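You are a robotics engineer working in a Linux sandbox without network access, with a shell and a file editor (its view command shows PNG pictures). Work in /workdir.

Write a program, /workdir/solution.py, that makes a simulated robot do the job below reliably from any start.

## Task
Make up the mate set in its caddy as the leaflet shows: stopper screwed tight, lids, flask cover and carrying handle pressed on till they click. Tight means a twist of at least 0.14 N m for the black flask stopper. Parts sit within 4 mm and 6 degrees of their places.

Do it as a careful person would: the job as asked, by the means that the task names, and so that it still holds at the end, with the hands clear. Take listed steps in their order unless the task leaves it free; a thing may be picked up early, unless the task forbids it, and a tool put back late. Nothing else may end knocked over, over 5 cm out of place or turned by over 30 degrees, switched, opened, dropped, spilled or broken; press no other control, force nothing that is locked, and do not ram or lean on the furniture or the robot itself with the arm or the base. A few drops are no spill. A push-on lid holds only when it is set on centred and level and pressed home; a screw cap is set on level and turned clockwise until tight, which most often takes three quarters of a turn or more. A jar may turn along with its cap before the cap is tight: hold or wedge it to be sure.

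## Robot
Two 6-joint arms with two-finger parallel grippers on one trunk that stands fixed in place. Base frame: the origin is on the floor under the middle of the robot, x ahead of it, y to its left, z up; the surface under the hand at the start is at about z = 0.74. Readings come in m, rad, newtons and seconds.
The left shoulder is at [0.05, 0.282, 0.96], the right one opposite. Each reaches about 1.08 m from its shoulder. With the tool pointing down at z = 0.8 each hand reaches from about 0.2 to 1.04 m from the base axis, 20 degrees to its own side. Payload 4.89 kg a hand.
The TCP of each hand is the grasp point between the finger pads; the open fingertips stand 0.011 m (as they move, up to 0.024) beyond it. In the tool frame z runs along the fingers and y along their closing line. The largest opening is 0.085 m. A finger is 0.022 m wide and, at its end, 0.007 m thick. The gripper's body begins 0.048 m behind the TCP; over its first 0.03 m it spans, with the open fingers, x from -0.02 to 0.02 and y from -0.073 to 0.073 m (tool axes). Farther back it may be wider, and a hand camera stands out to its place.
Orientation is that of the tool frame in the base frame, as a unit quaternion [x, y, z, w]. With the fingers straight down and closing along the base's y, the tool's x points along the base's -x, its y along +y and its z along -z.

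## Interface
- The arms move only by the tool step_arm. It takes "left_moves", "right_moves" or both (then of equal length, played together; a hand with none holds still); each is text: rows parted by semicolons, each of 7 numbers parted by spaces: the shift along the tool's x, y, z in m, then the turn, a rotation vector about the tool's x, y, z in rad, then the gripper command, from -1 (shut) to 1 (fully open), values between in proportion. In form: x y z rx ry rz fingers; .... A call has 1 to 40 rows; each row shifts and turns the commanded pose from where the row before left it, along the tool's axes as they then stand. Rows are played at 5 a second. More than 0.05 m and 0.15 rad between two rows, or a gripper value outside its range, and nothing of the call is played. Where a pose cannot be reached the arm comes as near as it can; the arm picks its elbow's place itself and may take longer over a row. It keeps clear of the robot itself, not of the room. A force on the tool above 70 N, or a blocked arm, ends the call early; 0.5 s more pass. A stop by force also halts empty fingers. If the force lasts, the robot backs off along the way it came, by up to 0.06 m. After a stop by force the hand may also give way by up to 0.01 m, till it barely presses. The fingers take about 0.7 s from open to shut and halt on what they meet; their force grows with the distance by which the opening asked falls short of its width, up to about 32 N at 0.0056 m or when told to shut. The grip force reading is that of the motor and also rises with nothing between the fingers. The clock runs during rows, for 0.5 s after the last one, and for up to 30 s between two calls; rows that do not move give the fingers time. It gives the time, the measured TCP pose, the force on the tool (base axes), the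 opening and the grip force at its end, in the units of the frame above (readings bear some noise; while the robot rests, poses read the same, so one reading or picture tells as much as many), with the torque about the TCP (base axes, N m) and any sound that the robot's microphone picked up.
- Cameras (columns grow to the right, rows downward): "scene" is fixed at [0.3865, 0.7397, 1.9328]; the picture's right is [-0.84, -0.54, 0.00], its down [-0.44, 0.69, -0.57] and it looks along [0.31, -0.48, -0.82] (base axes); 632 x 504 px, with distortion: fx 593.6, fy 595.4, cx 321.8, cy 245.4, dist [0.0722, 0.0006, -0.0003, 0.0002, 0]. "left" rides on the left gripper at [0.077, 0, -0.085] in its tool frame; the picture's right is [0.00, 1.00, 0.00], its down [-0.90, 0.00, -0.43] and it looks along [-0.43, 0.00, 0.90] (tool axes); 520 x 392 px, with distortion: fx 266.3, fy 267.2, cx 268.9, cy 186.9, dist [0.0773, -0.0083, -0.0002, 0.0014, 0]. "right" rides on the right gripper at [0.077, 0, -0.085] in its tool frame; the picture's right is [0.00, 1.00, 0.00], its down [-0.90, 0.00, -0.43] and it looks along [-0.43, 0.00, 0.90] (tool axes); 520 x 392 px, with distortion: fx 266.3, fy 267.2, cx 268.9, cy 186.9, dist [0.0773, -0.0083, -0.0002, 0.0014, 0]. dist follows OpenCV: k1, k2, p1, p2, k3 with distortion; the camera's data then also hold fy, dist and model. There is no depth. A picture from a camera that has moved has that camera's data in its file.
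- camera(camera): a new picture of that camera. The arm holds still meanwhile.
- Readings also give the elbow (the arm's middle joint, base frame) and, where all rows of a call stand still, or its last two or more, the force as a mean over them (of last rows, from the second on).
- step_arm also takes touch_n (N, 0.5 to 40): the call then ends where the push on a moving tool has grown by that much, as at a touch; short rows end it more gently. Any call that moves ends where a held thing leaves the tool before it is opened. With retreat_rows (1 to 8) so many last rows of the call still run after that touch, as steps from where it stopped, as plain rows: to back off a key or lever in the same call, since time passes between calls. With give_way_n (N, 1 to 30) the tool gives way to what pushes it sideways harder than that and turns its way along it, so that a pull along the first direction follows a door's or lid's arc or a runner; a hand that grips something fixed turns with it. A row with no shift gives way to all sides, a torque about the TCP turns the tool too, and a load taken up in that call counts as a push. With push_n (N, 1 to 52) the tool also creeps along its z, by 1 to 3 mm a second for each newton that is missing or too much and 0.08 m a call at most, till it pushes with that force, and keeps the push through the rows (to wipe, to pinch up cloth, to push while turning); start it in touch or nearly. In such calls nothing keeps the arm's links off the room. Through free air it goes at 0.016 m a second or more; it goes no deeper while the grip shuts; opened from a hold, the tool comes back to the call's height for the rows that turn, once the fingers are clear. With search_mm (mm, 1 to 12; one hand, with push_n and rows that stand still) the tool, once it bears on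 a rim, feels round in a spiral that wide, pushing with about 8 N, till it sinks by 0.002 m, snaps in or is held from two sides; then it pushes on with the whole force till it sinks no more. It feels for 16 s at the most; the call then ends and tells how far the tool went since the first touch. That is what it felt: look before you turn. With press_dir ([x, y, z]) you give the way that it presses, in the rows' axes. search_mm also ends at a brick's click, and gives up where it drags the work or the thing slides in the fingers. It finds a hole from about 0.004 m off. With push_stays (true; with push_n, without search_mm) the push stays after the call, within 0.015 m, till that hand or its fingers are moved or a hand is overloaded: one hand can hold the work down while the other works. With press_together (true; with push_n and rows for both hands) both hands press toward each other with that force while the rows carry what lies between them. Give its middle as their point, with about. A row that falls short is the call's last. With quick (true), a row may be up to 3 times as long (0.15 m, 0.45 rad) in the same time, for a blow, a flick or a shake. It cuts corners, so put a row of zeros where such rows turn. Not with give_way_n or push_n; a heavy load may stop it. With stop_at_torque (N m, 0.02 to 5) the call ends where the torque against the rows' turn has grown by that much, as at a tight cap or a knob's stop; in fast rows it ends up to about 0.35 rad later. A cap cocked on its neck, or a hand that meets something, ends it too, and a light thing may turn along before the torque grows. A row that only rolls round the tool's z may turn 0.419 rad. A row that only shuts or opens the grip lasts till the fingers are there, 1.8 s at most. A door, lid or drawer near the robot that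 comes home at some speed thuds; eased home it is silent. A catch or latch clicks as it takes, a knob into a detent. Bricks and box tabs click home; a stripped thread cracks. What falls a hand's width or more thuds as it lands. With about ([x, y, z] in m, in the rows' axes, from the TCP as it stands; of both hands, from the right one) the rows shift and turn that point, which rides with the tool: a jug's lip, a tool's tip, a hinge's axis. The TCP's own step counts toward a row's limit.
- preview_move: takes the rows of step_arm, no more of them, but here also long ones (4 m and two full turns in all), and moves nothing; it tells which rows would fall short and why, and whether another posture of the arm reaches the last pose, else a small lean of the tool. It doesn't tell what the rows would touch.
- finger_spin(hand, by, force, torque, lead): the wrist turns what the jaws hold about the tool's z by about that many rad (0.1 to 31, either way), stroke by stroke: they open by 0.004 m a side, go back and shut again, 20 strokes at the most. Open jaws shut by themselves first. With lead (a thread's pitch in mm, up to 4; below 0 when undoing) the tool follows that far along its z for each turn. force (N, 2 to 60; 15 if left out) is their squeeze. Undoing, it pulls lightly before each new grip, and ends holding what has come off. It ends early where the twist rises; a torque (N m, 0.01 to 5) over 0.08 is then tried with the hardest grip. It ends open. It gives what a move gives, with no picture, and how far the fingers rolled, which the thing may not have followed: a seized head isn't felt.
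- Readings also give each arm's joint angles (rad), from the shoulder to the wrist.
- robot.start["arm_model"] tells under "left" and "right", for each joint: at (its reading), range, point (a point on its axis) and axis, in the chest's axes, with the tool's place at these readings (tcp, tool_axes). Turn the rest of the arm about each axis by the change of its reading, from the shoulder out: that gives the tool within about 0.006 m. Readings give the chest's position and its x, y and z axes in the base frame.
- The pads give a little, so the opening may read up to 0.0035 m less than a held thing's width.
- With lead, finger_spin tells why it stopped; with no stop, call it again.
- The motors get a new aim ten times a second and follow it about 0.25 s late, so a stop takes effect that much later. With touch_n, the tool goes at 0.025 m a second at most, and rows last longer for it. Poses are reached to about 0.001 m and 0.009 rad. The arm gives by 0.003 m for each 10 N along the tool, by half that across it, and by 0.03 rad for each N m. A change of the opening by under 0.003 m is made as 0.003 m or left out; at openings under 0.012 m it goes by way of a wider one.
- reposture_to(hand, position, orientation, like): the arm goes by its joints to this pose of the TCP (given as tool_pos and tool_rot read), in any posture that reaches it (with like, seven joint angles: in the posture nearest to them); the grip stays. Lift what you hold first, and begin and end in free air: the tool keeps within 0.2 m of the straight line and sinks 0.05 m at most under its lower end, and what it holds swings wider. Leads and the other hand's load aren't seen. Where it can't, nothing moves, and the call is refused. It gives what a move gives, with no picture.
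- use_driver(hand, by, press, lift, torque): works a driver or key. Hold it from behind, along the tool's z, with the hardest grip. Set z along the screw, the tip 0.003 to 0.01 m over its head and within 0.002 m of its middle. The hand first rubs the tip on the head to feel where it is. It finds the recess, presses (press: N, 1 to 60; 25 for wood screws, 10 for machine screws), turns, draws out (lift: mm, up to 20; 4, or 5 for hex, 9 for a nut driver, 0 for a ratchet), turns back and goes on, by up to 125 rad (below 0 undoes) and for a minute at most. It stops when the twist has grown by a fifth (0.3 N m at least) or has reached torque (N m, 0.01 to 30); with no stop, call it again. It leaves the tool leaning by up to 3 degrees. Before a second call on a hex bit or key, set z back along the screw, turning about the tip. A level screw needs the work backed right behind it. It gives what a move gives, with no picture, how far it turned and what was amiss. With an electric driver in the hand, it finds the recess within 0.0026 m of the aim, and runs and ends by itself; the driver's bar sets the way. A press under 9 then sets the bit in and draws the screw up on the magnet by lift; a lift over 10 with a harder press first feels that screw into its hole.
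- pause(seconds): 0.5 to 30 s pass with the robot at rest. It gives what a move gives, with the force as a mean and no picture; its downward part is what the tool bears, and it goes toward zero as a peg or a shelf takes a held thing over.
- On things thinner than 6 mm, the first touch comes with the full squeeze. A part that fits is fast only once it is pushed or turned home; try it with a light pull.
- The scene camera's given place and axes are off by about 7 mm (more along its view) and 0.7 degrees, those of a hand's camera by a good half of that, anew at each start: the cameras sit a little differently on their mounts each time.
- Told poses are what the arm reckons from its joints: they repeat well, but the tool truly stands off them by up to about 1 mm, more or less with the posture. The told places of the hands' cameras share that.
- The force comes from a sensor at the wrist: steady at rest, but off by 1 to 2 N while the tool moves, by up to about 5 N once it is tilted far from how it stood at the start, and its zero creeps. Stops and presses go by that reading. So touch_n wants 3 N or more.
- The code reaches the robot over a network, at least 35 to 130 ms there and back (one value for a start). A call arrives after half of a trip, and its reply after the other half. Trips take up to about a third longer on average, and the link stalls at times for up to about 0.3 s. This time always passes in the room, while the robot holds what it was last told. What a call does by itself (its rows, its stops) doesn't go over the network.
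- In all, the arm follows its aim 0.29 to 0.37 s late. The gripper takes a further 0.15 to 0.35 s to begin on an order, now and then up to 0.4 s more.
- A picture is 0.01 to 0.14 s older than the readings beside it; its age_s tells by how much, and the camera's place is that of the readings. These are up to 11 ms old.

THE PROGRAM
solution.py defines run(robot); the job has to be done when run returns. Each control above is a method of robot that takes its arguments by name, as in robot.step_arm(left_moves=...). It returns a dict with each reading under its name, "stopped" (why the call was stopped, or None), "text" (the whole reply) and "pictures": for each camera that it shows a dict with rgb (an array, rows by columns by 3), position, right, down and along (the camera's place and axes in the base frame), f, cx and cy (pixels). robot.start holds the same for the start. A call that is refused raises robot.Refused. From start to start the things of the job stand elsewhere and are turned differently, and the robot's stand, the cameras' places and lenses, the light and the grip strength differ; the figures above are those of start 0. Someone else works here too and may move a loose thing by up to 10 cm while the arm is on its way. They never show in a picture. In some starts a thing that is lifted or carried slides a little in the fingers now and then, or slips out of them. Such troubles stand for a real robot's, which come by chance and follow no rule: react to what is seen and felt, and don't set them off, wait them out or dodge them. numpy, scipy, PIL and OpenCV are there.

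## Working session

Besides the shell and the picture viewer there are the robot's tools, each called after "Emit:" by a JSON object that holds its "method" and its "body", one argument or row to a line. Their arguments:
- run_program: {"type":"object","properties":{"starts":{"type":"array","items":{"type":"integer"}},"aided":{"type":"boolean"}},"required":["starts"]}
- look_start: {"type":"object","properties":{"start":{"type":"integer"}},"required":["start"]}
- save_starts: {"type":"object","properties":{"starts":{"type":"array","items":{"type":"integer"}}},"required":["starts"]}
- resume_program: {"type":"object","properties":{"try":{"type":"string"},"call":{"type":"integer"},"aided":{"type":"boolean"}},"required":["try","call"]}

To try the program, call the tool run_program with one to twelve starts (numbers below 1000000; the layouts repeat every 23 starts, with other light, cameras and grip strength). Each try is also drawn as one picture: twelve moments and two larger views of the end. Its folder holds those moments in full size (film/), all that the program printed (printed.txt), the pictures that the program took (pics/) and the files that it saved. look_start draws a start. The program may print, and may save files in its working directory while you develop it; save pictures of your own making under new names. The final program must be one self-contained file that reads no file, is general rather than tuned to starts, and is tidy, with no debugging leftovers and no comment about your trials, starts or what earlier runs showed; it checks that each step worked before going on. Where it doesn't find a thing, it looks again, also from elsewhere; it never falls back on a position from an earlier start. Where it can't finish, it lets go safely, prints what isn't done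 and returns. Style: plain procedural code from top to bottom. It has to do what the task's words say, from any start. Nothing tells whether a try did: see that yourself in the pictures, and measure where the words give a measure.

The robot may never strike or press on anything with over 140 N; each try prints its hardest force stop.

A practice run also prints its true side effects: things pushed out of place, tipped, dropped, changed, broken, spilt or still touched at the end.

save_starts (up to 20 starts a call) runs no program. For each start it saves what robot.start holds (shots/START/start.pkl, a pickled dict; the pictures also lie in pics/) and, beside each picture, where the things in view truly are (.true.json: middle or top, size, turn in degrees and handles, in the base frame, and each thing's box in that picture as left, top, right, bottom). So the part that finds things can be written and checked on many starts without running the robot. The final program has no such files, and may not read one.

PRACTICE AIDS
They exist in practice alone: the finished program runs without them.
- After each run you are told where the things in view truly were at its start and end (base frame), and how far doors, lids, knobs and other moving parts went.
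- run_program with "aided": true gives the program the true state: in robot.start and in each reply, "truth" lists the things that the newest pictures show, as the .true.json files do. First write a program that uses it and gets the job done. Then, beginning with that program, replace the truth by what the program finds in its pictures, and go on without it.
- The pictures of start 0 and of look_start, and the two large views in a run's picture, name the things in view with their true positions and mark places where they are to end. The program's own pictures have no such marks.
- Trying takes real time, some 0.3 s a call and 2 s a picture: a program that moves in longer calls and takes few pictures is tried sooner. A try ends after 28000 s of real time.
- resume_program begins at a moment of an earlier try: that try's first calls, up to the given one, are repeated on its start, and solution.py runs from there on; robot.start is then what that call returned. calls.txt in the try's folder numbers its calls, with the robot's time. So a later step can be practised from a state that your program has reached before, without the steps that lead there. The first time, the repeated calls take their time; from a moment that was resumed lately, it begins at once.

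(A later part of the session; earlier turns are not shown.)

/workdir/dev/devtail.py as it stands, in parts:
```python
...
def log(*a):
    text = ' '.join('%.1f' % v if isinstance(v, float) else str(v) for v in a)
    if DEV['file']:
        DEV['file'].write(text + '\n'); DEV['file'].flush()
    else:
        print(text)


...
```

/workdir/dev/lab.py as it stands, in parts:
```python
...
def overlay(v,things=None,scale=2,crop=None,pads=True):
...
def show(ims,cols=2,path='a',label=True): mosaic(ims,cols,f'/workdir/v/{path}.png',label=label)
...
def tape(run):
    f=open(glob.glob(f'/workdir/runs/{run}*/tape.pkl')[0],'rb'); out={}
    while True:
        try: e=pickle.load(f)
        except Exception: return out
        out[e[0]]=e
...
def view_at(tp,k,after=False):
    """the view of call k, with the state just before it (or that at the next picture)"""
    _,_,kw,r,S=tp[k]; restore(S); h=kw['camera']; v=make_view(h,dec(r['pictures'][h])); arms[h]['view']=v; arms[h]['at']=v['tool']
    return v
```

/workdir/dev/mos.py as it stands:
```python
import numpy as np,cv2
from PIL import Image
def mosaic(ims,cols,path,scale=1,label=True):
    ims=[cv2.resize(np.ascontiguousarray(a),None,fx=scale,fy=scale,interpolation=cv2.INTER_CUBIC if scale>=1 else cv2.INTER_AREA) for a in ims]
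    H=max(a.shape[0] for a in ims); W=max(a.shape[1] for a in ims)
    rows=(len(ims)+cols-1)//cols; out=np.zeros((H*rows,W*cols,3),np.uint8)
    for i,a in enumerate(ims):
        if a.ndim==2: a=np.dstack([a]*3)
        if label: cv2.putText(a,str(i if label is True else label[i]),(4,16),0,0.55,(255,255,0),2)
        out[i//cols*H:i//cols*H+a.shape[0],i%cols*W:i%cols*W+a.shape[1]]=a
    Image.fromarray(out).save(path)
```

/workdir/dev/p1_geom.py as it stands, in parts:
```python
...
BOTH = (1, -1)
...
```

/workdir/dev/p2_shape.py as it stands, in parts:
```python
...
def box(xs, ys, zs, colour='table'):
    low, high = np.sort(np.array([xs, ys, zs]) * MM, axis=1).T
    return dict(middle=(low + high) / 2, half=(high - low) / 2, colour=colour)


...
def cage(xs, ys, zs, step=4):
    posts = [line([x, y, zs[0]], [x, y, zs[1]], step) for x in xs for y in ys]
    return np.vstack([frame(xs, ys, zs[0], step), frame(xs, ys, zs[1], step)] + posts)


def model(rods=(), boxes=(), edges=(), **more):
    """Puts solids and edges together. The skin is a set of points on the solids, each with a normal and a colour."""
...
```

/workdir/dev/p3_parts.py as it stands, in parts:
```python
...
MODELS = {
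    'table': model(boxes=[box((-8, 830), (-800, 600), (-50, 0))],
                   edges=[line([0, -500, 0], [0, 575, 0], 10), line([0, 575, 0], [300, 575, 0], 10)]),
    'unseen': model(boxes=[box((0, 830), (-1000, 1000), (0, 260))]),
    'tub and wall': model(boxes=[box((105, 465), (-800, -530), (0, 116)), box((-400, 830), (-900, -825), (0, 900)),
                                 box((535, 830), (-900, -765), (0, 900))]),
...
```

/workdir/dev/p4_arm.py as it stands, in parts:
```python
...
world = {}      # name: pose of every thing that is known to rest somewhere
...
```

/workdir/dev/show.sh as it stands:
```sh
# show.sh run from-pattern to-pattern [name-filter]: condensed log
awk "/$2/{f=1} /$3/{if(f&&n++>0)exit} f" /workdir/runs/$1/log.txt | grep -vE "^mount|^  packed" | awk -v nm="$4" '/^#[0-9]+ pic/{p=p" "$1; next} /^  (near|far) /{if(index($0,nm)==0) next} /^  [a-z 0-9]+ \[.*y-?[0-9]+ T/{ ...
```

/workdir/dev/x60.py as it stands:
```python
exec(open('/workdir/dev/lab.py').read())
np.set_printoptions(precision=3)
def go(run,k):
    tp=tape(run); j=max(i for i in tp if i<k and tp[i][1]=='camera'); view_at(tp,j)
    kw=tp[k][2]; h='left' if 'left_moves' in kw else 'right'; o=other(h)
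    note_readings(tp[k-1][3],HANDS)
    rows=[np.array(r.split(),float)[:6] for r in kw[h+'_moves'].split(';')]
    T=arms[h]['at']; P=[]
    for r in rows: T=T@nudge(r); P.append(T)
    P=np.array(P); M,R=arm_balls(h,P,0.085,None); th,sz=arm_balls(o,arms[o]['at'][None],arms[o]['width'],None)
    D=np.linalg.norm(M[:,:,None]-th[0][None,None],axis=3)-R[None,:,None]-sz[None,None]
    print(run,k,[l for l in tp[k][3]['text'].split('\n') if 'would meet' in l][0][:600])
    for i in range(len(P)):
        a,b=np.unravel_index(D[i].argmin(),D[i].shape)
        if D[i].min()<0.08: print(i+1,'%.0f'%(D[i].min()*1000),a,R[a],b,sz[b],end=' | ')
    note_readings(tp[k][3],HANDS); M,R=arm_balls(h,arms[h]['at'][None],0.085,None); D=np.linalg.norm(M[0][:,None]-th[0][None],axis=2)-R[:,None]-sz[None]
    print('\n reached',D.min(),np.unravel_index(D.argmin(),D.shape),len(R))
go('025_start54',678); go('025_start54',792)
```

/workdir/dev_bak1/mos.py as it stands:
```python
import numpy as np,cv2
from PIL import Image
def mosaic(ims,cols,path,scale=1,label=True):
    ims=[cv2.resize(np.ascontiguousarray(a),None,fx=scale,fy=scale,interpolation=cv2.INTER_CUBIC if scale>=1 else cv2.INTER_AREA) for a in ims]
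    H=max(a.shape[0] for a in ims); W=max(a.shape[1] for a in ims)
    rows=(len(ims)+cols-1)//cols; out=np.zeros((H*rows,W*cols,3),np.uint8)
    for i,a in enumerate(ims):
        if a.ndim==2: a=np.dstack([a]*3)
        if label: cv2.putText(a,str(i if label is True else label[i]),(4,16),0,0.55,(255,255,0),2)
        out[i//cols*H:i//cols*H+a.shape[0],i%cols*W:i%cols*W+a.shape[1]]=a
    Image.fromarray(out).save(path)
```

```bash
cd /workdir/dev; export OMP_NUM_THREADS=1 OPENBLAS_NUM_THREADS=1; sed -i "s/note_readings(tp\[k-1\]\[3\],HANDS)/note_readings(tp[max(i for i in tp if i<k and tp[i][1]!='camera')][3],HANDS)/; s/go('025_start54',792)/go('025_start54',792); go('025_start55',638)/" x60.py; python x60.py
```

```text
025_start54 678 left hand out of reach, approached as far as the arm can: row 3 (row 3: the arm would meet the other arm; short by 0.017 m and 0.0 rad)
1 64 37 0.042 6 0.07 | 2 48 37 0.042 7 0.07 | 3 27 94 0.0 30 0.042 | 4 22 37 0.042 7 0.07 | 5 29 37 0.042 7 0.07 | 6 44 38 0.042 7 0.07 | 7 64 34 0.042 7 0.07 | 8 64 34 0.042 7 0.07 | 9 64 34 0.042 7 0.07 | 10 71 33 0.042 7 0.07 | 11 74 97 0.0 30 0.042 | 12 60 97 0.0 30 0.042 | 13 48 97 0.0 30 0.042 | 14 39 97 0.0 30 0.042 | 15 33 97 0.0 30 0.042 | 16 31 97 0.0 30 0.042 | 17 32 95 0.0 30 0.042 | 18 32 95 0.0 32 0.042 | 19 35 95 0.0 32 0.042 | 20 42 95 0.0 32 0.042 | 21 50 54 0.0 37 0.042 | 22 52 54 0.0 37 0.042 | 23 56 54 0.0 37 0.042 | 24 61 55 0.0 37 0.042 | 25 66 55 0.0 37 0.042 | 26 73 55 0.0 37 0.042 | 
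 reached 0.034904334389619145 (np.int64(94), np.int64(30)) 128
025_start54 792 left hand out of reach, approached as far as the arm can: row 30 (row 30: the arm would meet the other arm; short by 0.02 m and 0.0 rad)
11 74 54 0.0 37 0.042 | 12 64 54 0.0 37 0.042 | 13 56 54 0.0 37 0.042 | 14 46 95 0.0 33 0.042 | 15 37 95 0.0 32 0.042 | 16 30 95 0.0 32 0.042 | 17 27 95 0.0 32 0.042 | 18 24 97 0.0 30 0.042 | 19 24 97 0.0 30 0.042 | 20 28 97 0.0 30 0.042 | 21 37 97 0.0 30 0.042 | 22 50 97 0.0 30 0.042 | 23 65 97 0.0 30 0.042 | 24 75 34 0.042 7 0.07 | 25 64 34 0.042 7 0.07 | 26 64 34 0.042 7 0.07 | 27 64 34 0.042 7 0.07 | 28 43 38 0.042 7 0.07 | 29 30 37 0.042 7 0.07 | 30 26 37 0.042 7 0.07 | 31 37 37 0.042 7 0.07 | 32 54 37 0.042 6 0.07 | 33 74 37 0.042 6 0.07 | 34 74 37 0.042 6 0.07 | 
 reached 0.024111798624241204 (np.int64(37), np.int64(7)) 128
025_start55 638 left hand out of reach, approached as far as the arm can: row 22 (row 22: the arm would meet the other arm; short by 0.011 m and 0.0 rad)
1 40 95 0.0 30 0.042 | 2 35 95 0.0 30 0.042 | 3 34 95 0.0 30 0.042 | 4 37 95 0.0 30 0.042 | 5 43 97 0.0 30 0.042 | 6 48 97 0.0 30 0.042 | 7 57 97 0.0 30 0.042 | 8 69 97 0.0 30 0.042 | 11 77 33 0.042 7 0.07 | 12 72 33 0.042 7 0.07 | 13 72 33 0.042 7 0.07 | 14 72 33 0.042 7 0.07 | 15 72 33 0.042 7 0.07 | 16 62 34 0.042 7 0.07 | 17 53 34 0.042 7 0.07 | 18 44 38 0.042 7 0.07 | 19 35 35 0.042 7 0.07 | 20 28 35 0.042 7 0.07 | 21 22 37 0.042 7 0.07 | 22 19 37 0.042 7 0.07 | 23 18 37 0.042 7 0.07 | 24 19 94 0.0 30 0.042 | 25 21 94 0.0 30 0.042 | 26 28 94 0.0 30 0.042 | 27 40 94 0.0 30 0.042 | 28 48 37 0.042 6 0.07 | 29 56 37 0.042 6 0.07 | 30 66 37 0.042 6 0.07 | 31 78 37 0.042 6 0.07 | 
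 reached 0.021759586696734612 (np.int64(37), np.int64(7)) 128
```

```bash
cd /workdir/dev; sh show.sh 025_start23 "==== brush" "GIVEUP" "brush" | tail -n +8 | head -48; echo;  sh show.sh 025_start54 "==== straw" "GIVEUP" "straw" | tail -n +8 | head -26
```

```text
[#1144]   load0 brush [-0. -0. -0.] [ 0. -0.  0.] n50 e76 w56 c59
     held est-true [ 1.  -1.6 -0.5] T0/0
DROP brush row 3
#1145 t2800 step l {} F [0.1 0.5 0.3] M [-8. -6.  0.] w23.5 
TROUBLE the brush slipped out of the fingers
[#1150-#1173]   brush [875.2 348.  756.8] y-120 T90 n241 e70 w55 c83 est-true [ 0.2  0.  -1.2] T90/91
==== brush call 1173 t 2872
[#1177-#1181]   inspect brush [ 0.3 -0.4  0. ] [-0. -0. -0.] n250 e68 w42 c84
     rest brush [875.6 347.6 756.8] est-true [ 0.6 -0.4 -1.2] T90/91
plan brush left pitch 60 lean 30/60 roll 64/43 open 19/36 room 2.2/11.9 to [782.4 114.5 745.9]
[#1184]   near brush [1.1 2.1 0. ] [-0.6  0.4  0. ] n70 e76 w57 c80
#1186 t2919 step l {'touch_n': 6} F [2.9 2.  2. ] M [-15.  29.  18.] w18.7 stop 3: touch
TROUBLE the fingers did not get hold of the brush
[#1192-#1217]   near brush [-1.2 -1.3  0. ] [ 0.7 -0.4 -0.1] n239 e70 w54 c81
  brush [875.4 348.5 757. ] y60 T91 n239 e70 w54 c81 est-true [ 0.4  0.5 -1. ] T91/91
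==== brush call 1217 t 2982
[#1221-#1225]   inspect brush [ 0.1 -1.   0. ] [-0.   0.   0.2] n247 e68 w48 c85
     rest brush [875.5 347.4 757. ] est-true [ 0.5 -0.6 -1. ] T90/91
plan brush left pitch 60 lean 30/60 roll 64/43 open 19/36 room 2.4/11.9 to [782.2 115.6 745.8]
[#1228]   near brush [1.1 1.8 0. ] [-0.6  0.4  0.1] n71 e73 w54 c80
#1230 t3025 step l {'touch_n': 6} F [2.7 0.9 3.4] M [-8. 22. 18.] w18.5 stop 2: touch
TROUBLE the fingers did not get hold of the brush
[#1236-#1261]   near brush [-1.1 -0.9  0. ] [ 0.7 -0.4 -0.3] n243 e68 w53 c81
  brush [875.5 348.3 757.2] y60 T91 n243 e68 w53 c81 est-true [ 0.5  0.3 -0.8] T91/91
==== brush call 1261 t 3089
[#1265-#1270]   inspect brush [-0.1 -1.  -0. ] [ 0.  -0.   0.3] n248 e70 w44 c85
     rest brush [875.5 347.3 757.2] est-true [ 0.5 -0.7 -0.8] T90/91
plan brush left pitch 45 lean 45/45 roll -116/-49 open 19/36 room 2.0/11.9 to [782.1 115.7 745.8]
[#1274]   near brush [ 0.2 -0.   0. ] [ 0.  -0.  -0.1] n90 e67 w35 c83
#1276 t3141 step l {'touch_n': 6} F [ 2.9 -0.8  3.3] M [-18.  36.  33.] w18.0 stop 2: touch
TROUBLE the fingers did not get hold of the brush
GIVEUP brush the fingers did not get hold of the brush
[#1282-#1305]   near brush [-0.2  0.9  0. ] [ 0.4 -0.2 -0.2] n244 e67 w55 c84
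  brush [875.4 348.2 757. ] y60 T90 n244 e67 w55 c84 est-true [ 0.4 -0.8 -1. ] T90/91
==== handle call 1305 t 3216
[#1308-#1312]   inspect handle [ 3.2  0.5 -2. ] [-2.3  0.2 -0.8] n910 e50 w48 c76
     rest handle [ 746.3 -323.5  753.6] 
plan handle right pitch 90 lean 4/90 roll -34/-90 open 44/44 room 3.6/12.0 to [742.8  39.9 757.8]
[#1315] #1317 t3254 step r {'touch_n': 6} F [0.4 1.  0.9] M [-12.   4.  -1.] w44.5 
[#1318] width 20.0 19.8
grip off [-0.1 -0.2  0.7 -1.4  9.4  3.8]
[#1321]   load0 handle [0.2 0.  0.3] [-0.  0.  0.] n73 e85 w66 c84
[#1325-#1329]   load0 handle [1.2 2.6 0. ] [ 0.5 -1.1 -0.2] n655 e81 w76 c71
     host caddy est-true [ 0.  -0.8 -0.2] T0/0
#1333 t3299 step r {'touch_n': 5} F [-0.2  0.4  1.7] M [10. 15.  4.] w20.0 stop 13: touch
touch (0, 0) -0.9 [-0.3 -0.4 -0.9 -6.1  2.6  4.6]
#1334 t3301 step r {'push_n': 12} F [-0.1  0.3 10. ] M [ 3. 21.  5.] w20.0 
pressed 12 -1.0

[#932]   load0 straw [ 0.1 -0.  -0. ] [0. 0. 0.] n37 e77 w66 c47
     held est-true [ 0.4 -0.9 -1. ] T0/0
DROP straw row 0
#933 t2243 step l {} F [0.1 0.1 0.2] M [-2.  2.  0.] w18.9 
TROUBLE the straw slipped out of the fingers
[#938-#961]   straw [1024.1  270.9  752.4] y-176 T97 n139 e59 w50 c79 est-true [ 0.1 -1.1  1.4] T97/96
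==== straw call 961 t 2315
[#965-#969]   inspect straw [ 1.  -0.6  1.7] [0.4 0.8 0.2] n233 e51 w44 c78
     rest straw [1025.1  270.3  754.1] est-true [ 1.1 -1.7  3.1] T98/96
plan straw left pitch 115 lean 19/25 roll 1/146 open 31/31 room 10.7/4.4 to [847.4 261.7 756.6]
[#972]   near straw [ 0.9  0.5 -0. ] [ 0.   0.4 -0.4] n81 e66 w53 c77
#974 t2361 step l {'touch_n': 6} F [-0.2  0.1  0.3] M [-8.  4.  3.] w30.4 
[#975]   near straw [-0.1  0.2 -0.1] [-0.   0.1 -0.2] n165 e64 w46 c79
width 0.0 6.6
TROUBLE the fingers did not get hold of the straw
[#982-#1007]   near straw [ 0.4 -2.   0.2] [ 0.  -0.5  1.5] n195 e55 w53 c79
  straw [1026.3  268.9  754.2] y-178 T98 n196 e55 w53 c79 est-true [2.3 0.9 3.2] T98/96
==== straw call 1007 t 2429
[#1011-#1015]   inspect straw [ 3.7 -1.2 -2.3] [-0.2 -0.9 -1.6] n228 e55 w48 c78
     rest straw [1030.   267.7  751.9] est-true [ 6.  -0.3  0.9] T97/96
plan straw left pitch 115 lean 18/25 roll -1/147 open 31/31 room 10.5/4.2 to [877.4 246.7 756.7]
[#1018]   near straw [ 0.2  0.3 -0. ] [0.  0.  0.3] n83 e63 w48 c75
#1020 t2470 step l {'touch_n': 6} F [-0.1 -0.7  0.1] M [3. 2. 6.] w30.4 
[#1021]   near straw [-0.4 -0.  -0.1] [ 0.   0.8 -0. ] n167 e64 w50 c77
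width 0.0 6.6
TROUBLE the fingers did not get hold of the straw
```

```bash
cd /workdir/dev; export OMP_NUM_THREADS=1 OPENBLAS_NUM_THREADS=1; cat > x60.py <<'E'
exec(open('/workdir/dev/lab.py').read())
ims=[]
for run,ks in (('025_start23',(1177,1184)),('025_start54',(965,967,972,975))):
    tp=tape(run)
    for k in ks:
        v=view_at(tp,k); ims.append(overlay(v,scale=1.3))
show(ims,3)
E
python x60.py
```

```text
(no output)
```

View /workdir/v/a.png

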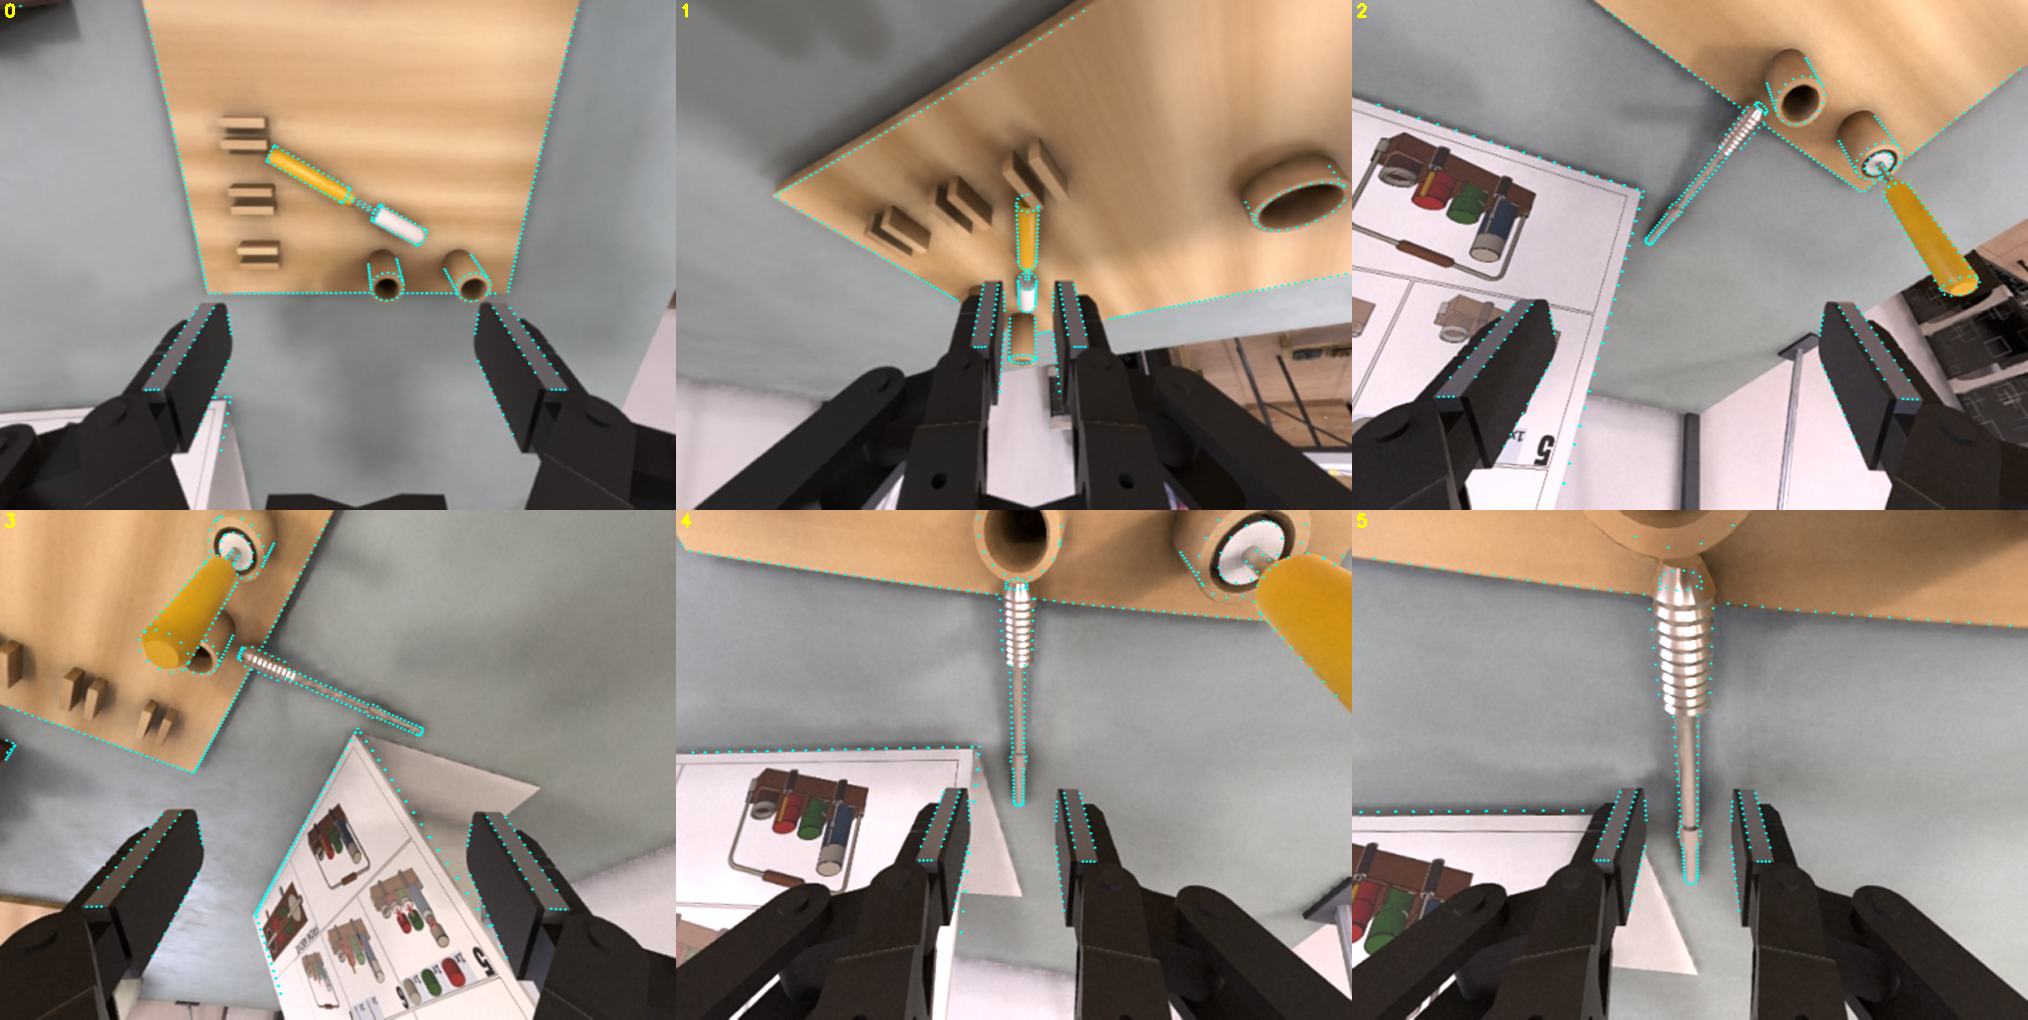

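```bash
cd /workdir/dev; export OMP_NUM_THREADS=1 OPENBLAS_NUM_THREADS=1; sed -n 1,133p p2_shape.py | grep -vE '^\s*$' | sed -n 28,100p; cat > x60.py <<'E'
exec(open('/workdir/dev/lab.py').read())
ims=[]
tp=tape('025_start23')
for H,x0,x1,y0,y1 in ((20,3.5,8.5,-90,-60),):
  MODELS['cl']=model(boxes=[box((x + x0 * s, x + x1 * s), (y0,y1), (0, H), 'pine') for x in (10,55,100) for s in BOTH],edges=[cage(sorted((x + x0 * s, x + x1 * s)), (y0,y1), (0, H),2) for x in (10,55,100) for s in BOTH],kind='plate',size=0.01,colour='pine')
  for k,c in ((1184,(130,90,320,210)),(1177,(140,70,330,220))):
    v=view_at(tp,k); ims.append(overlay(v,{'cl':world['left board']},scale=4,crop=c,pads=False))
tp=tape('025_start30')
ks=[k for k in tp if tp[k][1]=='camera']
import re
L=open('/workdir/runs/025_start30/log.txt').read(); print(re.findall(r'==== (?:mate|flask) call \d+',L))
show(ims,2)
E
python x60.py
```

```text
def model(rods=(), boxes=(), edges=(), **more):
    """Puts solids and edges together. The skin is a set of points on the solids, each with a normal and a colour."""
    edges, patches = [np.zeros((0, 6))] + list(edges), [(np.zeros((0, 3)), Z, 'table')]
    for r in rods:
        axis, size = unit(r['b'] - r['a']), r['radius'] / MM
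        edges += [ring(r[end] / MM, size, axis) for end in r['rims']]
        for k, middle in enumerate(spread(r['a'], r['b'], 9 * MM)):
            points = ring(middle / MM, size, axis)[k % 3::3, :3]
            patches.append((points, (points - middle) / r['radius'], r['colour']))
        patches += [(ring(r[end] / MM, size * k, axis)[::2, :3], axis if end == 'b' else -axis, r['colour'])
                    for end in r['caps'] for k in (0.4, 0.8)]
    for b in boxes:
        ticks = [spread(-h * np.ones(1), h * np.ones(1), max(12 * MM, h / 6))[:, 0] for h in b['half']]
        for k, sign in np.ndindex(3, 2):
            face = [b['half'][k] * BOTH[sign] if i == k else ticks[i] for i in range(3)]
            points = b['middle'] + np.stack(np.meshgrid(*face), -1).reshape(-1, 3)
            patches.append((points, np.eye(3)[k] * BOTH[sign], b['colour']))
    m = dict(more, edges=np.vstack(edges), skin=np.vstack([points for points, _, _ in patches]))
    m['normals'] = np.vstack([normals + 0 * points for points, normals, _ in patches])
    m['colours'] = np.array([COLOURS.index(colour) for points, _, colour in patches for _ in points], int)
    m['start'] = np.array([r['a'] for r in rods]).reshape(-1, 3)
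    m['axis'] = np.array([unit(r['b'] - r['a']) for r in rods]).reshape(-1, 3)
    m['length'] = np.array([np.linalg.norm(r['b'] - r['a']) for r in rods])
    m['radius'] = np.array([r['radius'] for r in rods])
    m['middles'] = np.array([b['middle'] for b in boxes]).reshape(-1, 3)
    m['halves'] = np.array([b['half'] for b in boxes]).reshape(-1, 3)
    sides = [(k, c) for k, r in enumerate(rods) for c in spread(r['a'], r['b'], 4 * MM)]
    m['side_of'] = np.array([k for k, _ in sides], int)
    m['side_at'] = np.array([c for _, c in sides]).reshape(-1, 3)
    m['hull'] = np.vstack([m['edges'][:, :3], m['skin']])
    m['centre'] = (m['hull'].min(0) + m['hull'].max(0)) / 2
    m['reach'] = np.linalg.norm(m['hull'] - m['centre'], axis=1).max()
    return m
def distance(m, points):
    """Signed distance of points, given in the model's axes, from its solids."""
    best = np.full(len(points), np.inf)
    if len(m['radius']):
        d = points[:, None] - m['start']
        along = (d * m['axis']).sum(2)
        out = np.sqrt(np.maximum((d * d).sum(2) - along ** 2, 0)) - m['radius']
        over = np.abs(along - m['length'] / 2) - m['length'] / 2
        best = (np.hypot(np.maximum(out, 0), np.maximum(over, 0)) + np.minimum(np.maximum(out, over), 0)).min(1)
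    if len(m['halves']):
        d = np.abs(points[:, None] - m['middles']) - m['halves']
        best = np.minimum(best, (np.linalg.norm(np.maximum(d, 0), axis=2) + np.minimum(d.max(2), 0)).min(1))
    return best
def hidden(m, points, eye, grow):
    """Which points the model's solids, grown by that much, hide from the eye (all in the model's axes)."""
    rays = eye - points
    found = np.zeros(len(points), bool)
    if len(m['radius']):
        d = points[:, None] - m['start']
        along, rate = (d * m['axis']).sum(2), rays @ m['axis'].T + 1e-12
        a = (rays * rays).sum(1)[:, None] - rate ** 2 + 1e-12
        b = (d * rays[:, None]).sum(2) - along * rate
        root = b * b - a * ((d * d).sum(2) - along ** 2 - (m['radius'] + grow) ** 2)
        half = np.sqrt(np.maximum(root, 0))
        low, high = (-grow - along) / rate, (m['length'] + grow - along) / rate
        enter = np.maximum(np.maximum((-b - half) / a, np.minimum(low, high)), 0)
        leave = np.minimum(np.minimum((-b + half) / a, np.maximum(low, high)), 1)
        found |= ((root > 0) & (enter < leave)).any(1)
    if len(m['halves']):
        d, rate = m['middles'] - points[:, None], rays[:, None] + 1e-12
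        low, high = (d - m['halves'] - grow) / rate, (d + m['halves'] + grow) / rate
        found |= (np.maximum(np.minimum(low, high).max(2), 0) < np.minimum(np.maximum(low, high).min(2), 1)).any(1)
    return found
def outline(m, eye):
    """Points and directions of all edges of a model as seen from the eye, the sides of its rods included."""
    k = m['side_of']
    axis, radius = m['axis'][k], m['radius'][k][:, None]
    to_eye = eye - m['side_at']
    to_eye -= axis * (to_eye * axis).sum(1, keepdims=True)
    far = np.maximum(np.linalg.norm(to_eye, axis=1, keepdims=True), 1e-9)
['==== mate call 301', '==== mate call 340', '==== mate call 370', '==== mate call 400', '==== flask call 428', '==== flask call 467', '==== flask call 504', '==== flask call 541']
```

View /workdir/v/a.png

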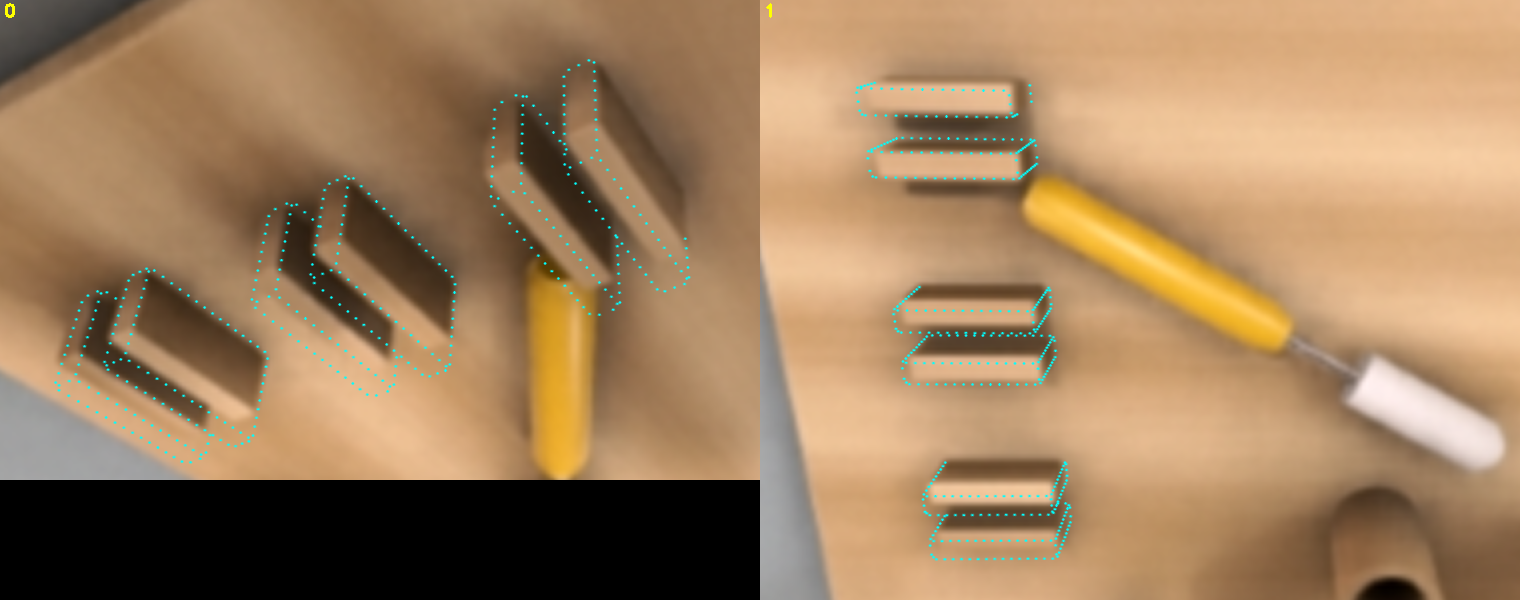

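```bash
cd /workdir/dev; export OMP_NUM_THREADS=1 OPENBLAS_NUM_THREADS=1; sh show.sh 025_start30 "==== mate" "==== mate call 370" "mate" | cut -c1-140| tail -n +7;  sh show.sh 025_start30 "==== flask" "GIVEUP flask" "flask" | cut -c1-140 | tail -n +7 | head -14; cat > x60.py <<'E'
exec(open('/workdir/dev/lab.py').read())
ims=[]
tp=tape('025_start30')
ks=[k for k in tp if tp[k][1]=='camera']
for k in [k for k in ks if 316<k<340][2:5]+[k for k in ks if 467<k<480][:3]:
    v=view_at(tp,k); ims.append(overlay(v,scale=1.3))
show(ims,3)
E
python x60.py
```

```text
grip off [-0.  -0.2 -0.1 -2.3  3.4 -1.3]
[#311]   load0 mate [ 0.1  0.  -0.1] [ 0.  0. -0.] n137 e83 w77 c67
     held est-true [ 1.   0.1 -0.4] T0/0
DROP mate row 10
#312 t744 step l {} F [-0.3  1.1 -0.1] M [-15.  -6.   0.] w69.0 
TROUBLE the mate slipped out of the fingers
[#317-#340] mate MISSING [([0.74, 0.202, 0.826], 0)]
==== mate call 340 t 817
TROUBLE the mate is not to be seen
[#345-#370] mate MISSING [([0.74, 0.202, 0.826], 0)]
==== mate call 370 t 887
TROUBLE the mate is not to be seen
[#375-#400] mate MISSING [([0.74, 0.202, 0.826], 0)]
==== mate call 400 t 955
TROUBLE the mate is not to be seen
GIVEUP mate the mate is not to be seen
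[#405-#428] mate MISSING [([0.74, 0.202, 0.826], 0)]
==== flask call 428 t 1034
plan flask left pitch 0 lean 0/0 roll -3/7 open 79/79 room 12.1/12.1 to [801.1 -38.  747.8]
[#432] #434 t1056 step l {'touch_n': 6} F [-0.4  0.5  0.4] M [-5. -7.  1.] w79.2 
[#435] width 55.8 55.2
grip off [-0.3  0.2  0.1  0.3  1.3  2.9]
[#438]   load0 flask [ 0.3  0.  -0.2] [-0. -0. -0.] n146 e79 w71 c72
     held est-true [0.1 0.7 0.7] T0/0
DROP flask row 9
#439 t1064 step l {} F [-0.1  0.9 -0.3] M [-14.  -3.   1.] w67.9 
TROUBLE the flask slipped out of the fingers
[#444-#467] mate MISSING [([0.739, 0.202, 0.826], 0)]
==== flask call 467 t 1136
[#471-#475]   inspect flask [1.4 0.3 0. ] [-0.  -0.  -0.3] n448 e63 w53 c92
     rest flask [1048.3   56.6  767.6] est-true [ 1.3 -0.4  0.6] T90/90
TROUBLE there is no way to grip the flask
[#479-#504] mate MISSING [([0.739, 0.202, 0.826], 0)]
==== flask call 504 t 1258
[#508-#512]   inspect flask [ 0.4  0.8 -0. ] [-0.   0.   0.2] n447 e62 w54 c92
     rest flask [1048.3   56.6  767.6] est-true [ 1.3 -0.4  0.6] T90/90
TROUBLE there is no way to grip the flask
[#516-#541]   mate [807.1 -33.4 768.2] y90 T90 n132 e39 w23 c84 est-true [  68.1 -235.4  -57.8] T90/0
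==== flask call 541 t 1376
[#545-#549]   inspect flask [ 0.4  0.4 -0. ] [-0.   0.   0.1] n440 e61 w54 c92
     rest flask [1048.5   56.5  767.6] est-true [ 1.5 -0.5  0.6] T90/90
TROUBLE there is no way to grip the flask
GIVEUP flask there is no way to grip the flask
[#553-#576]   near mate [ 1.2 -1.4 -0. ] [ 0.7  0.2 -0.3] n174 e36 w24 c81
  mate [798.2 -41.9 768.2] y-132 T90 n215 e31 w24 c79 est-true [  59.2 -243.9  -57.8] T90/0
==== pourer 1 call 576 t 1503
plan pourer 1 right pitch 5 lean 5/5 roll -40/27 open 42/42 room 5.2/5.2 to [780.8  26.8 816.9]
[#579] #581 t1522 step r {'touch_n': 6} F [ 1.1 -0.3  0.4] M [ 2. 16. -4.] w41.3 
[#582] width 18.7 17.6
grip off [-0.3 -0.8 -0.6 -0.8  3.3 -0.7]
[#585]   load0 pourer 1 [ 0.1  0.  -0. ] [-0.  0. -0.] n45 e76 w69 c48
     held est-true [-0.6 -0.   0.7] T0/0
[#587]   load0 pourer 1 [ 0.1  0.  -0. ] [-0.  0. -0.] n45 e75 w69 c48
     held est-true [ 0.2 -0.6  0.8] T0/0
[#590]   load0 pourer 1 [ 0.1  0.  -0. ] [-0.  0. -0.] n45 e75 w69 c45
     held est-true [-0.3 -0.6  0.1] T0/1
     host green tin est-true [-0.1 -0.7  0.3] T0/0
#592 t1537 step r {'touch_n': 5} F [ 1.  -0.3  0.2] M [ 2. 13.  0.] w18.7 stop 6: touch
touch (0, 0) 0.4 [ 0.7  0.3  0.4 -1.6 -4.4 -0.3]
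#593 t1539 step r {'push_n': 18} F [-0.8 -1.3 18.2] M [-1. 17.  0.] w18.7 
pressed 18 0.0
[#596]   TRUTH white pourer [-33.9  -1.6  90. ] T 0 ftz [0.817, 0.843] est-true [-1.3 -0.3  0.9]
==== pourer 2 call 596 t 1542
plan pourer 2 right pitch 0 lean 0/0 roll 46/2 open 42/42 room 5.6/5.6 to [760.1  90.2 817.7]
[#599] #601 t1552 step r {'touch_n': 6} F [ 0.8 -0.1 -0.1] M [ 1. 11.  0.] w41.7 
[#602] width 18.7 17.6
grip off [0.1 0.3 0.1 0.7 3.9 2.7]
[#605]   load0 pourer 2 [-0.2 -0.  -0. ] [0. 0. 0.] n45 e79 w76 c40
     held est-true [-0.4 -0.6  0.4] T0/0
DROP pourer 2 row 1
#606 t1558 step r {} F [ 1.3 -0.2 -0.4] M [ 1. 17. -3.] w29.6 heard: thud
TROUBLE the pourer 2 slipped out of the fingers
[#612-#635]   near mate [0.7 0.6 0.1] [ 0.4 -1.6 -2.7] n216 e32 w27 c79
  mate [799.4 -42.1 777.6] y-15 T91 n241 e42 w36 c77 est-true [  59.4 -244.1  -48.4] T91/0
==== pourer 2 call 635 t 1635
[#638-#642]   inspect pourer 2 [0.2 0.  0. ] [ 0.  -0.   0.3] n225 e85 w85 c74
     rest pourer 2 [ 842.2 -235.9  764.7] est-true [-0.8  0.1  0.7] T0/0
plan pourer 2 right pitch 0 lean 0/0 roll 47/2 open 42/42 room 5.6/5.6 to [760.6  90.7 816.9]
[#645] #647 t1667 step r {'touch_n': 6} F [ 0.9 -0.8 -0.7] M [ 9.  9. -2.] w42.1 
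[#648] width 18.7 17.6
grip off [ 0.4  0.1 -0.4 -0.2 -1.7  0.6]
[#651]   load0 pourer 2 [-0.3 -0.  -0.1] [-0. -0.  0.] n45 e79 w75 c45
     held est-true [-0.8  0.2  0.4] T0/0
[#655-#661]   load0 pourer 2 [-0.3 -0.   0.7] [-1.4 -0.5  0. ] n150 e69 w65 c43
     held est-true [-0.1  0.8 -0.6] T1/0
     host red tin est-true [ 0.1  0.5 -0.6] T0/0
#665 t1727 step r {'touch_n': 5} F [ 1.1 -0.8  0.2] M [ 7. 13. -2.] w18.7 stop 6: touch
touch (0, 0) 0.9 [-1.2 -0.1  0.9  0.9 -2.6  2.1]
#666 t1729 step r {'push_n': 18} F [-0.2 -2.  17.1] M [10. 16.  0.] w18.7 
pressed 18 0.4
[#669]   TRUTH white pourer [33.8 -0.4 90. ] T 0 ftz [0.817, 0.843] est-true [-0.7 -0.3  0.6]
==== red lid call 669 t 1733
[#672-#676]   inspect red lid [ 0.2 -0.4  1.7] [  58.    -2.7 -164.8] n201 e70 w65 c97
     rest red lid [ 709.8 -251.5  767.6] est-true [-1.2 -0.5  0.6] T20/21
plan red lid left pitch 0 lean 20/0 roll 4/-16 open 81/81 room 8.3/3.4 to [760.2  89.9 812.9]
[#680] #682 t1769 step l {'touch_n': 6} F [-1.  -0.6  1.1] M [12. -9.  4.] w81.1 
[#683] width 57.3 56.8
grip off [ 0.2 -0.1 -0.5  6.4 -2.4  7.9]
[#686]   load0 red lid [-0.   0.  -0.3] [ 0.  -0.1 -0. ] n73 e76 w74 c69
     held est-true [ 1.2  0.1 -0.6] T21/20
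[#688]   load0 red lid [ 0.1  0.1 -0.3] [-0. -0. -0.] n75 e78 w73 c90
     held est-true [ 0.2  0.4 -1.2] T0/1
[#691]   load0 red lid [ 0.1  0.1 -0.3] [ 0. -0. -0.] n75 e79 w73 c91
     held est-true [ 0.1  0.7 -0.9] T0/2
     host red tin est-true [ 1.2  0.4 -0.1] T0/0
#693 t1787 step l {'touch_n': 5} F [-0.3  0.1  1.9] M [-5. -3.  1.] w57.3 stop 15: touch
touch (0, 0) 0.7 [ 0.1 -0.1  0.7  2.5  1.   3.8]
#694 t1788 step l {'push_n': 12} F [-2.3  0.1 11.6] M [ 6. -7.  2.] w57.3 heard: snap
pressed 12 -0.8
[#697] off centre [-0.5  0.3]
  TRUTH red tin lid [33.8 -0.4 91. ] T 0 ftz [0.812, 0.849] est-true [ 0.4  0.7 -0.5]
==== green lid call 697 t 1792
[#701-#706]   inspect green lid [-0.5 -0.4  0.2] [  9.2 -10.8 -68.4] n203 e62 w60 c96
     rest green lid [726.1 -84.2 764.8] est-true [-0.9 -0.2  0.8] T11/13
plan green lid left pitch 0 lean 11/0 roll 45/-27 open 81/81 room 7.9/3.2 to [781.7  27.2 812.6]
[#710] #712 t1839 step l {'touch_n': 6} F [-0.9 -0.8  0.8] M [ 19. -13.   6.] w81.1 
[#713] width 56.6 56.8
grip off [-0.1 -0.  -1.3 -6.6  0.9  2.9]
[#716]   load0 green lid [-0.   0.1  0.1] [ 0.  0. -0.] n72 e67 w66 c87
     held est-true [-0.   0.5 -0.9] T12/13
[#718]   load0 green lid [-0.   0.1  0.1] [ 0. -0. -0.] n72 e72 w64 c80
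     held est-true [ 0.   0.5 -0.3] T0/1
[#721]   load0 green lid [-0.1 -0.   0.2] [ 0. -0. -0.] n71 e71 w66 c85
     held est-true [ 0.7 -0.  -0.6] T0/1
     host green tin est-true [-0.1 -0.1 -0.1] T0/0
#723 t1856 step l {'touch_n': 5} F [-0.3 -0.5  2.1] M [10. -6. -1.] w56.6 stop 14: touch
touch (0, 0) 1.0 [0.3 0.5 1.  2.8 2.5 0.1]
#724 t1858 step l {'push_n': 12} F [-1.1  0.7 11.8] M [16. -3. -1.] w56.6 
pressed 12 0.4
#725 t1859 step l {'push_n': 18} F [-2.4  1.6 17.1] M [14. -7.  0.] w56.2 heard: snap
pressed 18 -0.5
[#728] off centre [-0.7 -0.1]
  TRUTH green tin lid [-34.5  -0.3  91. ] T 0 ftz [0.812, 0.849] est-true [ 0.2  1.1 -0.4]
==== straw call 728 t 1863
plan straw left pitch 10 lean 10/10 roll 147/113 open 31/31 room 12.0/12.0 to [839.4   9.7 746.1]
[#731] #733 t1877 step l {'touch_n': 6} F [-0.3 -0.7  0.9] M [16. -2.  4.] w30.8 
[#734] width 6.6 6.6
grip off [-0.  -0.1  0.7 -1.8  0.3 -1.7]
[#737]   load0 straw [0.2 0.1 0.1] [-0.  0. -0.] n25 e76 w51 c61
     held est-true [-0.3  0.5 -0.2] T0/0
[#739]   load0 straw [0.2 0.  0.1] [-0.  0. -0.] n24 e77 w69 c61
     held est-true [-0.3  1.   0.2] T0/1
[#742]   load0 straw [ 0.1 -0.2  0.1] [ 0.1 -0.   0. ] n23 e71 w60 c58
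     held est-true [ 0.4  1.  -0.3] T0/0
     host caddy est-true [-0.1  0.5 -0. ] T0/0
#744 t1895 step l {'touch_n': 5} F [-1.  -0.5  1.7] M [ 16. -17.   4.] w6.6 stop 21: touch
touch (0, 0) -0.2 [-0.6 -0.6 -0.2 -2.1  1.7 -5.5]
#745 t1897 step l {'push_n': 5} F [-1.1 -0.5  5.9] M [17. -7.  3.] w6.6 
pressed 5 -0.2
[#748]   TRUTH steel mate straw [-69.6 -49.9  81. ] T 0 ftz [0.746, 0.896] est-true [0.  0.8 0.1]
==== brush call 748 t 1900
plan brush left pitch 10 lean 10/10 roll 147/34 open 36/36 room 11.9/11.9 to [798.7 139.4 746.1]
[#751] #753 t1910 step l {'touch_n': 6} F [-0.3 -0.7  0.9] M [15. -4.  3.] w35.9 
[#754] width 11.7 11.6
grip off [ 0.2 -0.1  0.1  0.6 -0.6  1.5]
[#757]   load0 brush [-0.2  0.1 -0.1] [-0.1 -0.1 -0. ] n36 e67 w63 c58
     held est-true [ 0.3  0.6 -0.5] T0/0
[#759]   load0 brush [-0.2 -0.  -0.1] [ 0. -0.  0.] n38 e66 w57 c54
     held est-true [ 0.7  0.5 -0.1] T0/0
[#762]   load0 brush [-0.2  0.  -0.1] [-0.  -0.1 -0. ] n37 e77 w63 c51
     held est-true [ 0.3  0.3 -0.2] T0/0
     host caddy est-true [ 0.2  0.6 -0. ] T0/0
#764 t1932 step l {'touch_n': 5} F [ 0.  -0.5  1.1] M [10. -3. -1.] w11.7 stop 21: touch
touch (0, 0) -0.3 [ 0.6 -0.1 -0.3 -2.8 -2.9  4.1]
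#765 t1933 step l {'push_n': 5} F [ 0.  -0.6  4.8] M [14.  8. -2.] w11.7 
pressed 5 -0.3
[#768]   TRUTH straw brush [ 67.7 -51.4  68. ] T 0 ftz [0.746, 0.871] est-true [-0.6  0.3  0.3]
==== handle call 768 t 1937
plan handle right pitch 5 lean 5/5 roll -2/-84 open 44/44 room 12.0/12.0 to [771.2  59.6 758.1]
[#772] #774 t1952 step r {'touch_n': 6} F [ 0.9 -0.7  0.3] M [ 7. 14.  0.] w44.5 
[#775] width 19.5 19.8
grip off [ 0.  -0.7  0.3  0.2 -0.1 -2.8]
[#778]   load0 handle [0.1 0.  0.1] [0.  0.  0.1] n77 e67 w66 c73
[#782-#786]   load0 handle [-1.2  0.2  2.7] [-0.5 -0.4  0.3] n708 e83 w82 c66
     host caddy est-true [-0.4  0.3 -0.2] T0/0
#790 t1989 step r {'touch_n': 5} F [ 1.3 -0.6 -0.1] M [18. 19. -2.] w19.5 stop 13: touch
touch (0, 0) -0.4 [ 1.   0.4 -0.4  1.2 -2.1  1.7]
#791 t1990 step r {'push_n': 12} F [ 1.3 -1.  11.7] M [ 9. 37. -5.] w19.5 
pressed 12 -0.6
#792 t1992 step r {'push_n': 18} F [ 0.7 -1.1 16.7] M [ 9. 32. -7.] w19.5 
pressed 18 -0.7
#793 t1994 step r {'push_n': 24} F [-0.3 -3.6 22.1] M [ 1. 29. -7.] w19.5 heard: snap
pressed 24 -1.7
[#796-#824]   near mate [ 0.8 -0.6 -0.1] [ 0.1 -0.2 -2.2] n210 e35 w31 c73
  mate [745.6 286.9 774.8] y94 T84 n332 e50 w47 c71 est-true [-1.4  0.9 -5.2] T84/68
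END t 2082 cpu 306
grip off [-0.3  0.2  0.1  0.3  1.3  2.9]
[#438]   load0 flask [ 0.3  0.  -0.2] [-0. -0. -0.] n146 e79 w71 c72
     held est-true [0.1 0.7 0.7] T0/0
DROP flask row 9
#439 t1064 step l {} F [-0.1  0.9 -0.3] M [-14.  -3.   1.] w67.9 
TROUBLE the flask slipped out of the fingers
[#444-#467]   flask [1047.    56.3  767.6] y154 T90 n448 e61 w51 c94 est-true [-0.  -0.7  0.6] T90/90
mate MISSING [([0.739, 0.202, 0.826], 0)]
==== flask call 467 t 1136
[#471-#475]   inspect flask [1.4 0.3 0. ] [-0.  -0.  -0.3] n448 e63 w53 c92
     rest flask [1048.3   56.6  767.6] est-true [ 1.3 -0.4  0.6] T90/90
TROUBLE there is no way to grip the flask
[#479-#504]   near flask [-0.4 -0.8 -0.5] [-0.5  0.3 -0.2] n379 e66 w61 c95
  flask [1047.9   55.8  767.1] y-119 T89 n379 e66 w61 c95 est-true [ 0.9 -1.2  0.1] T89/90
```

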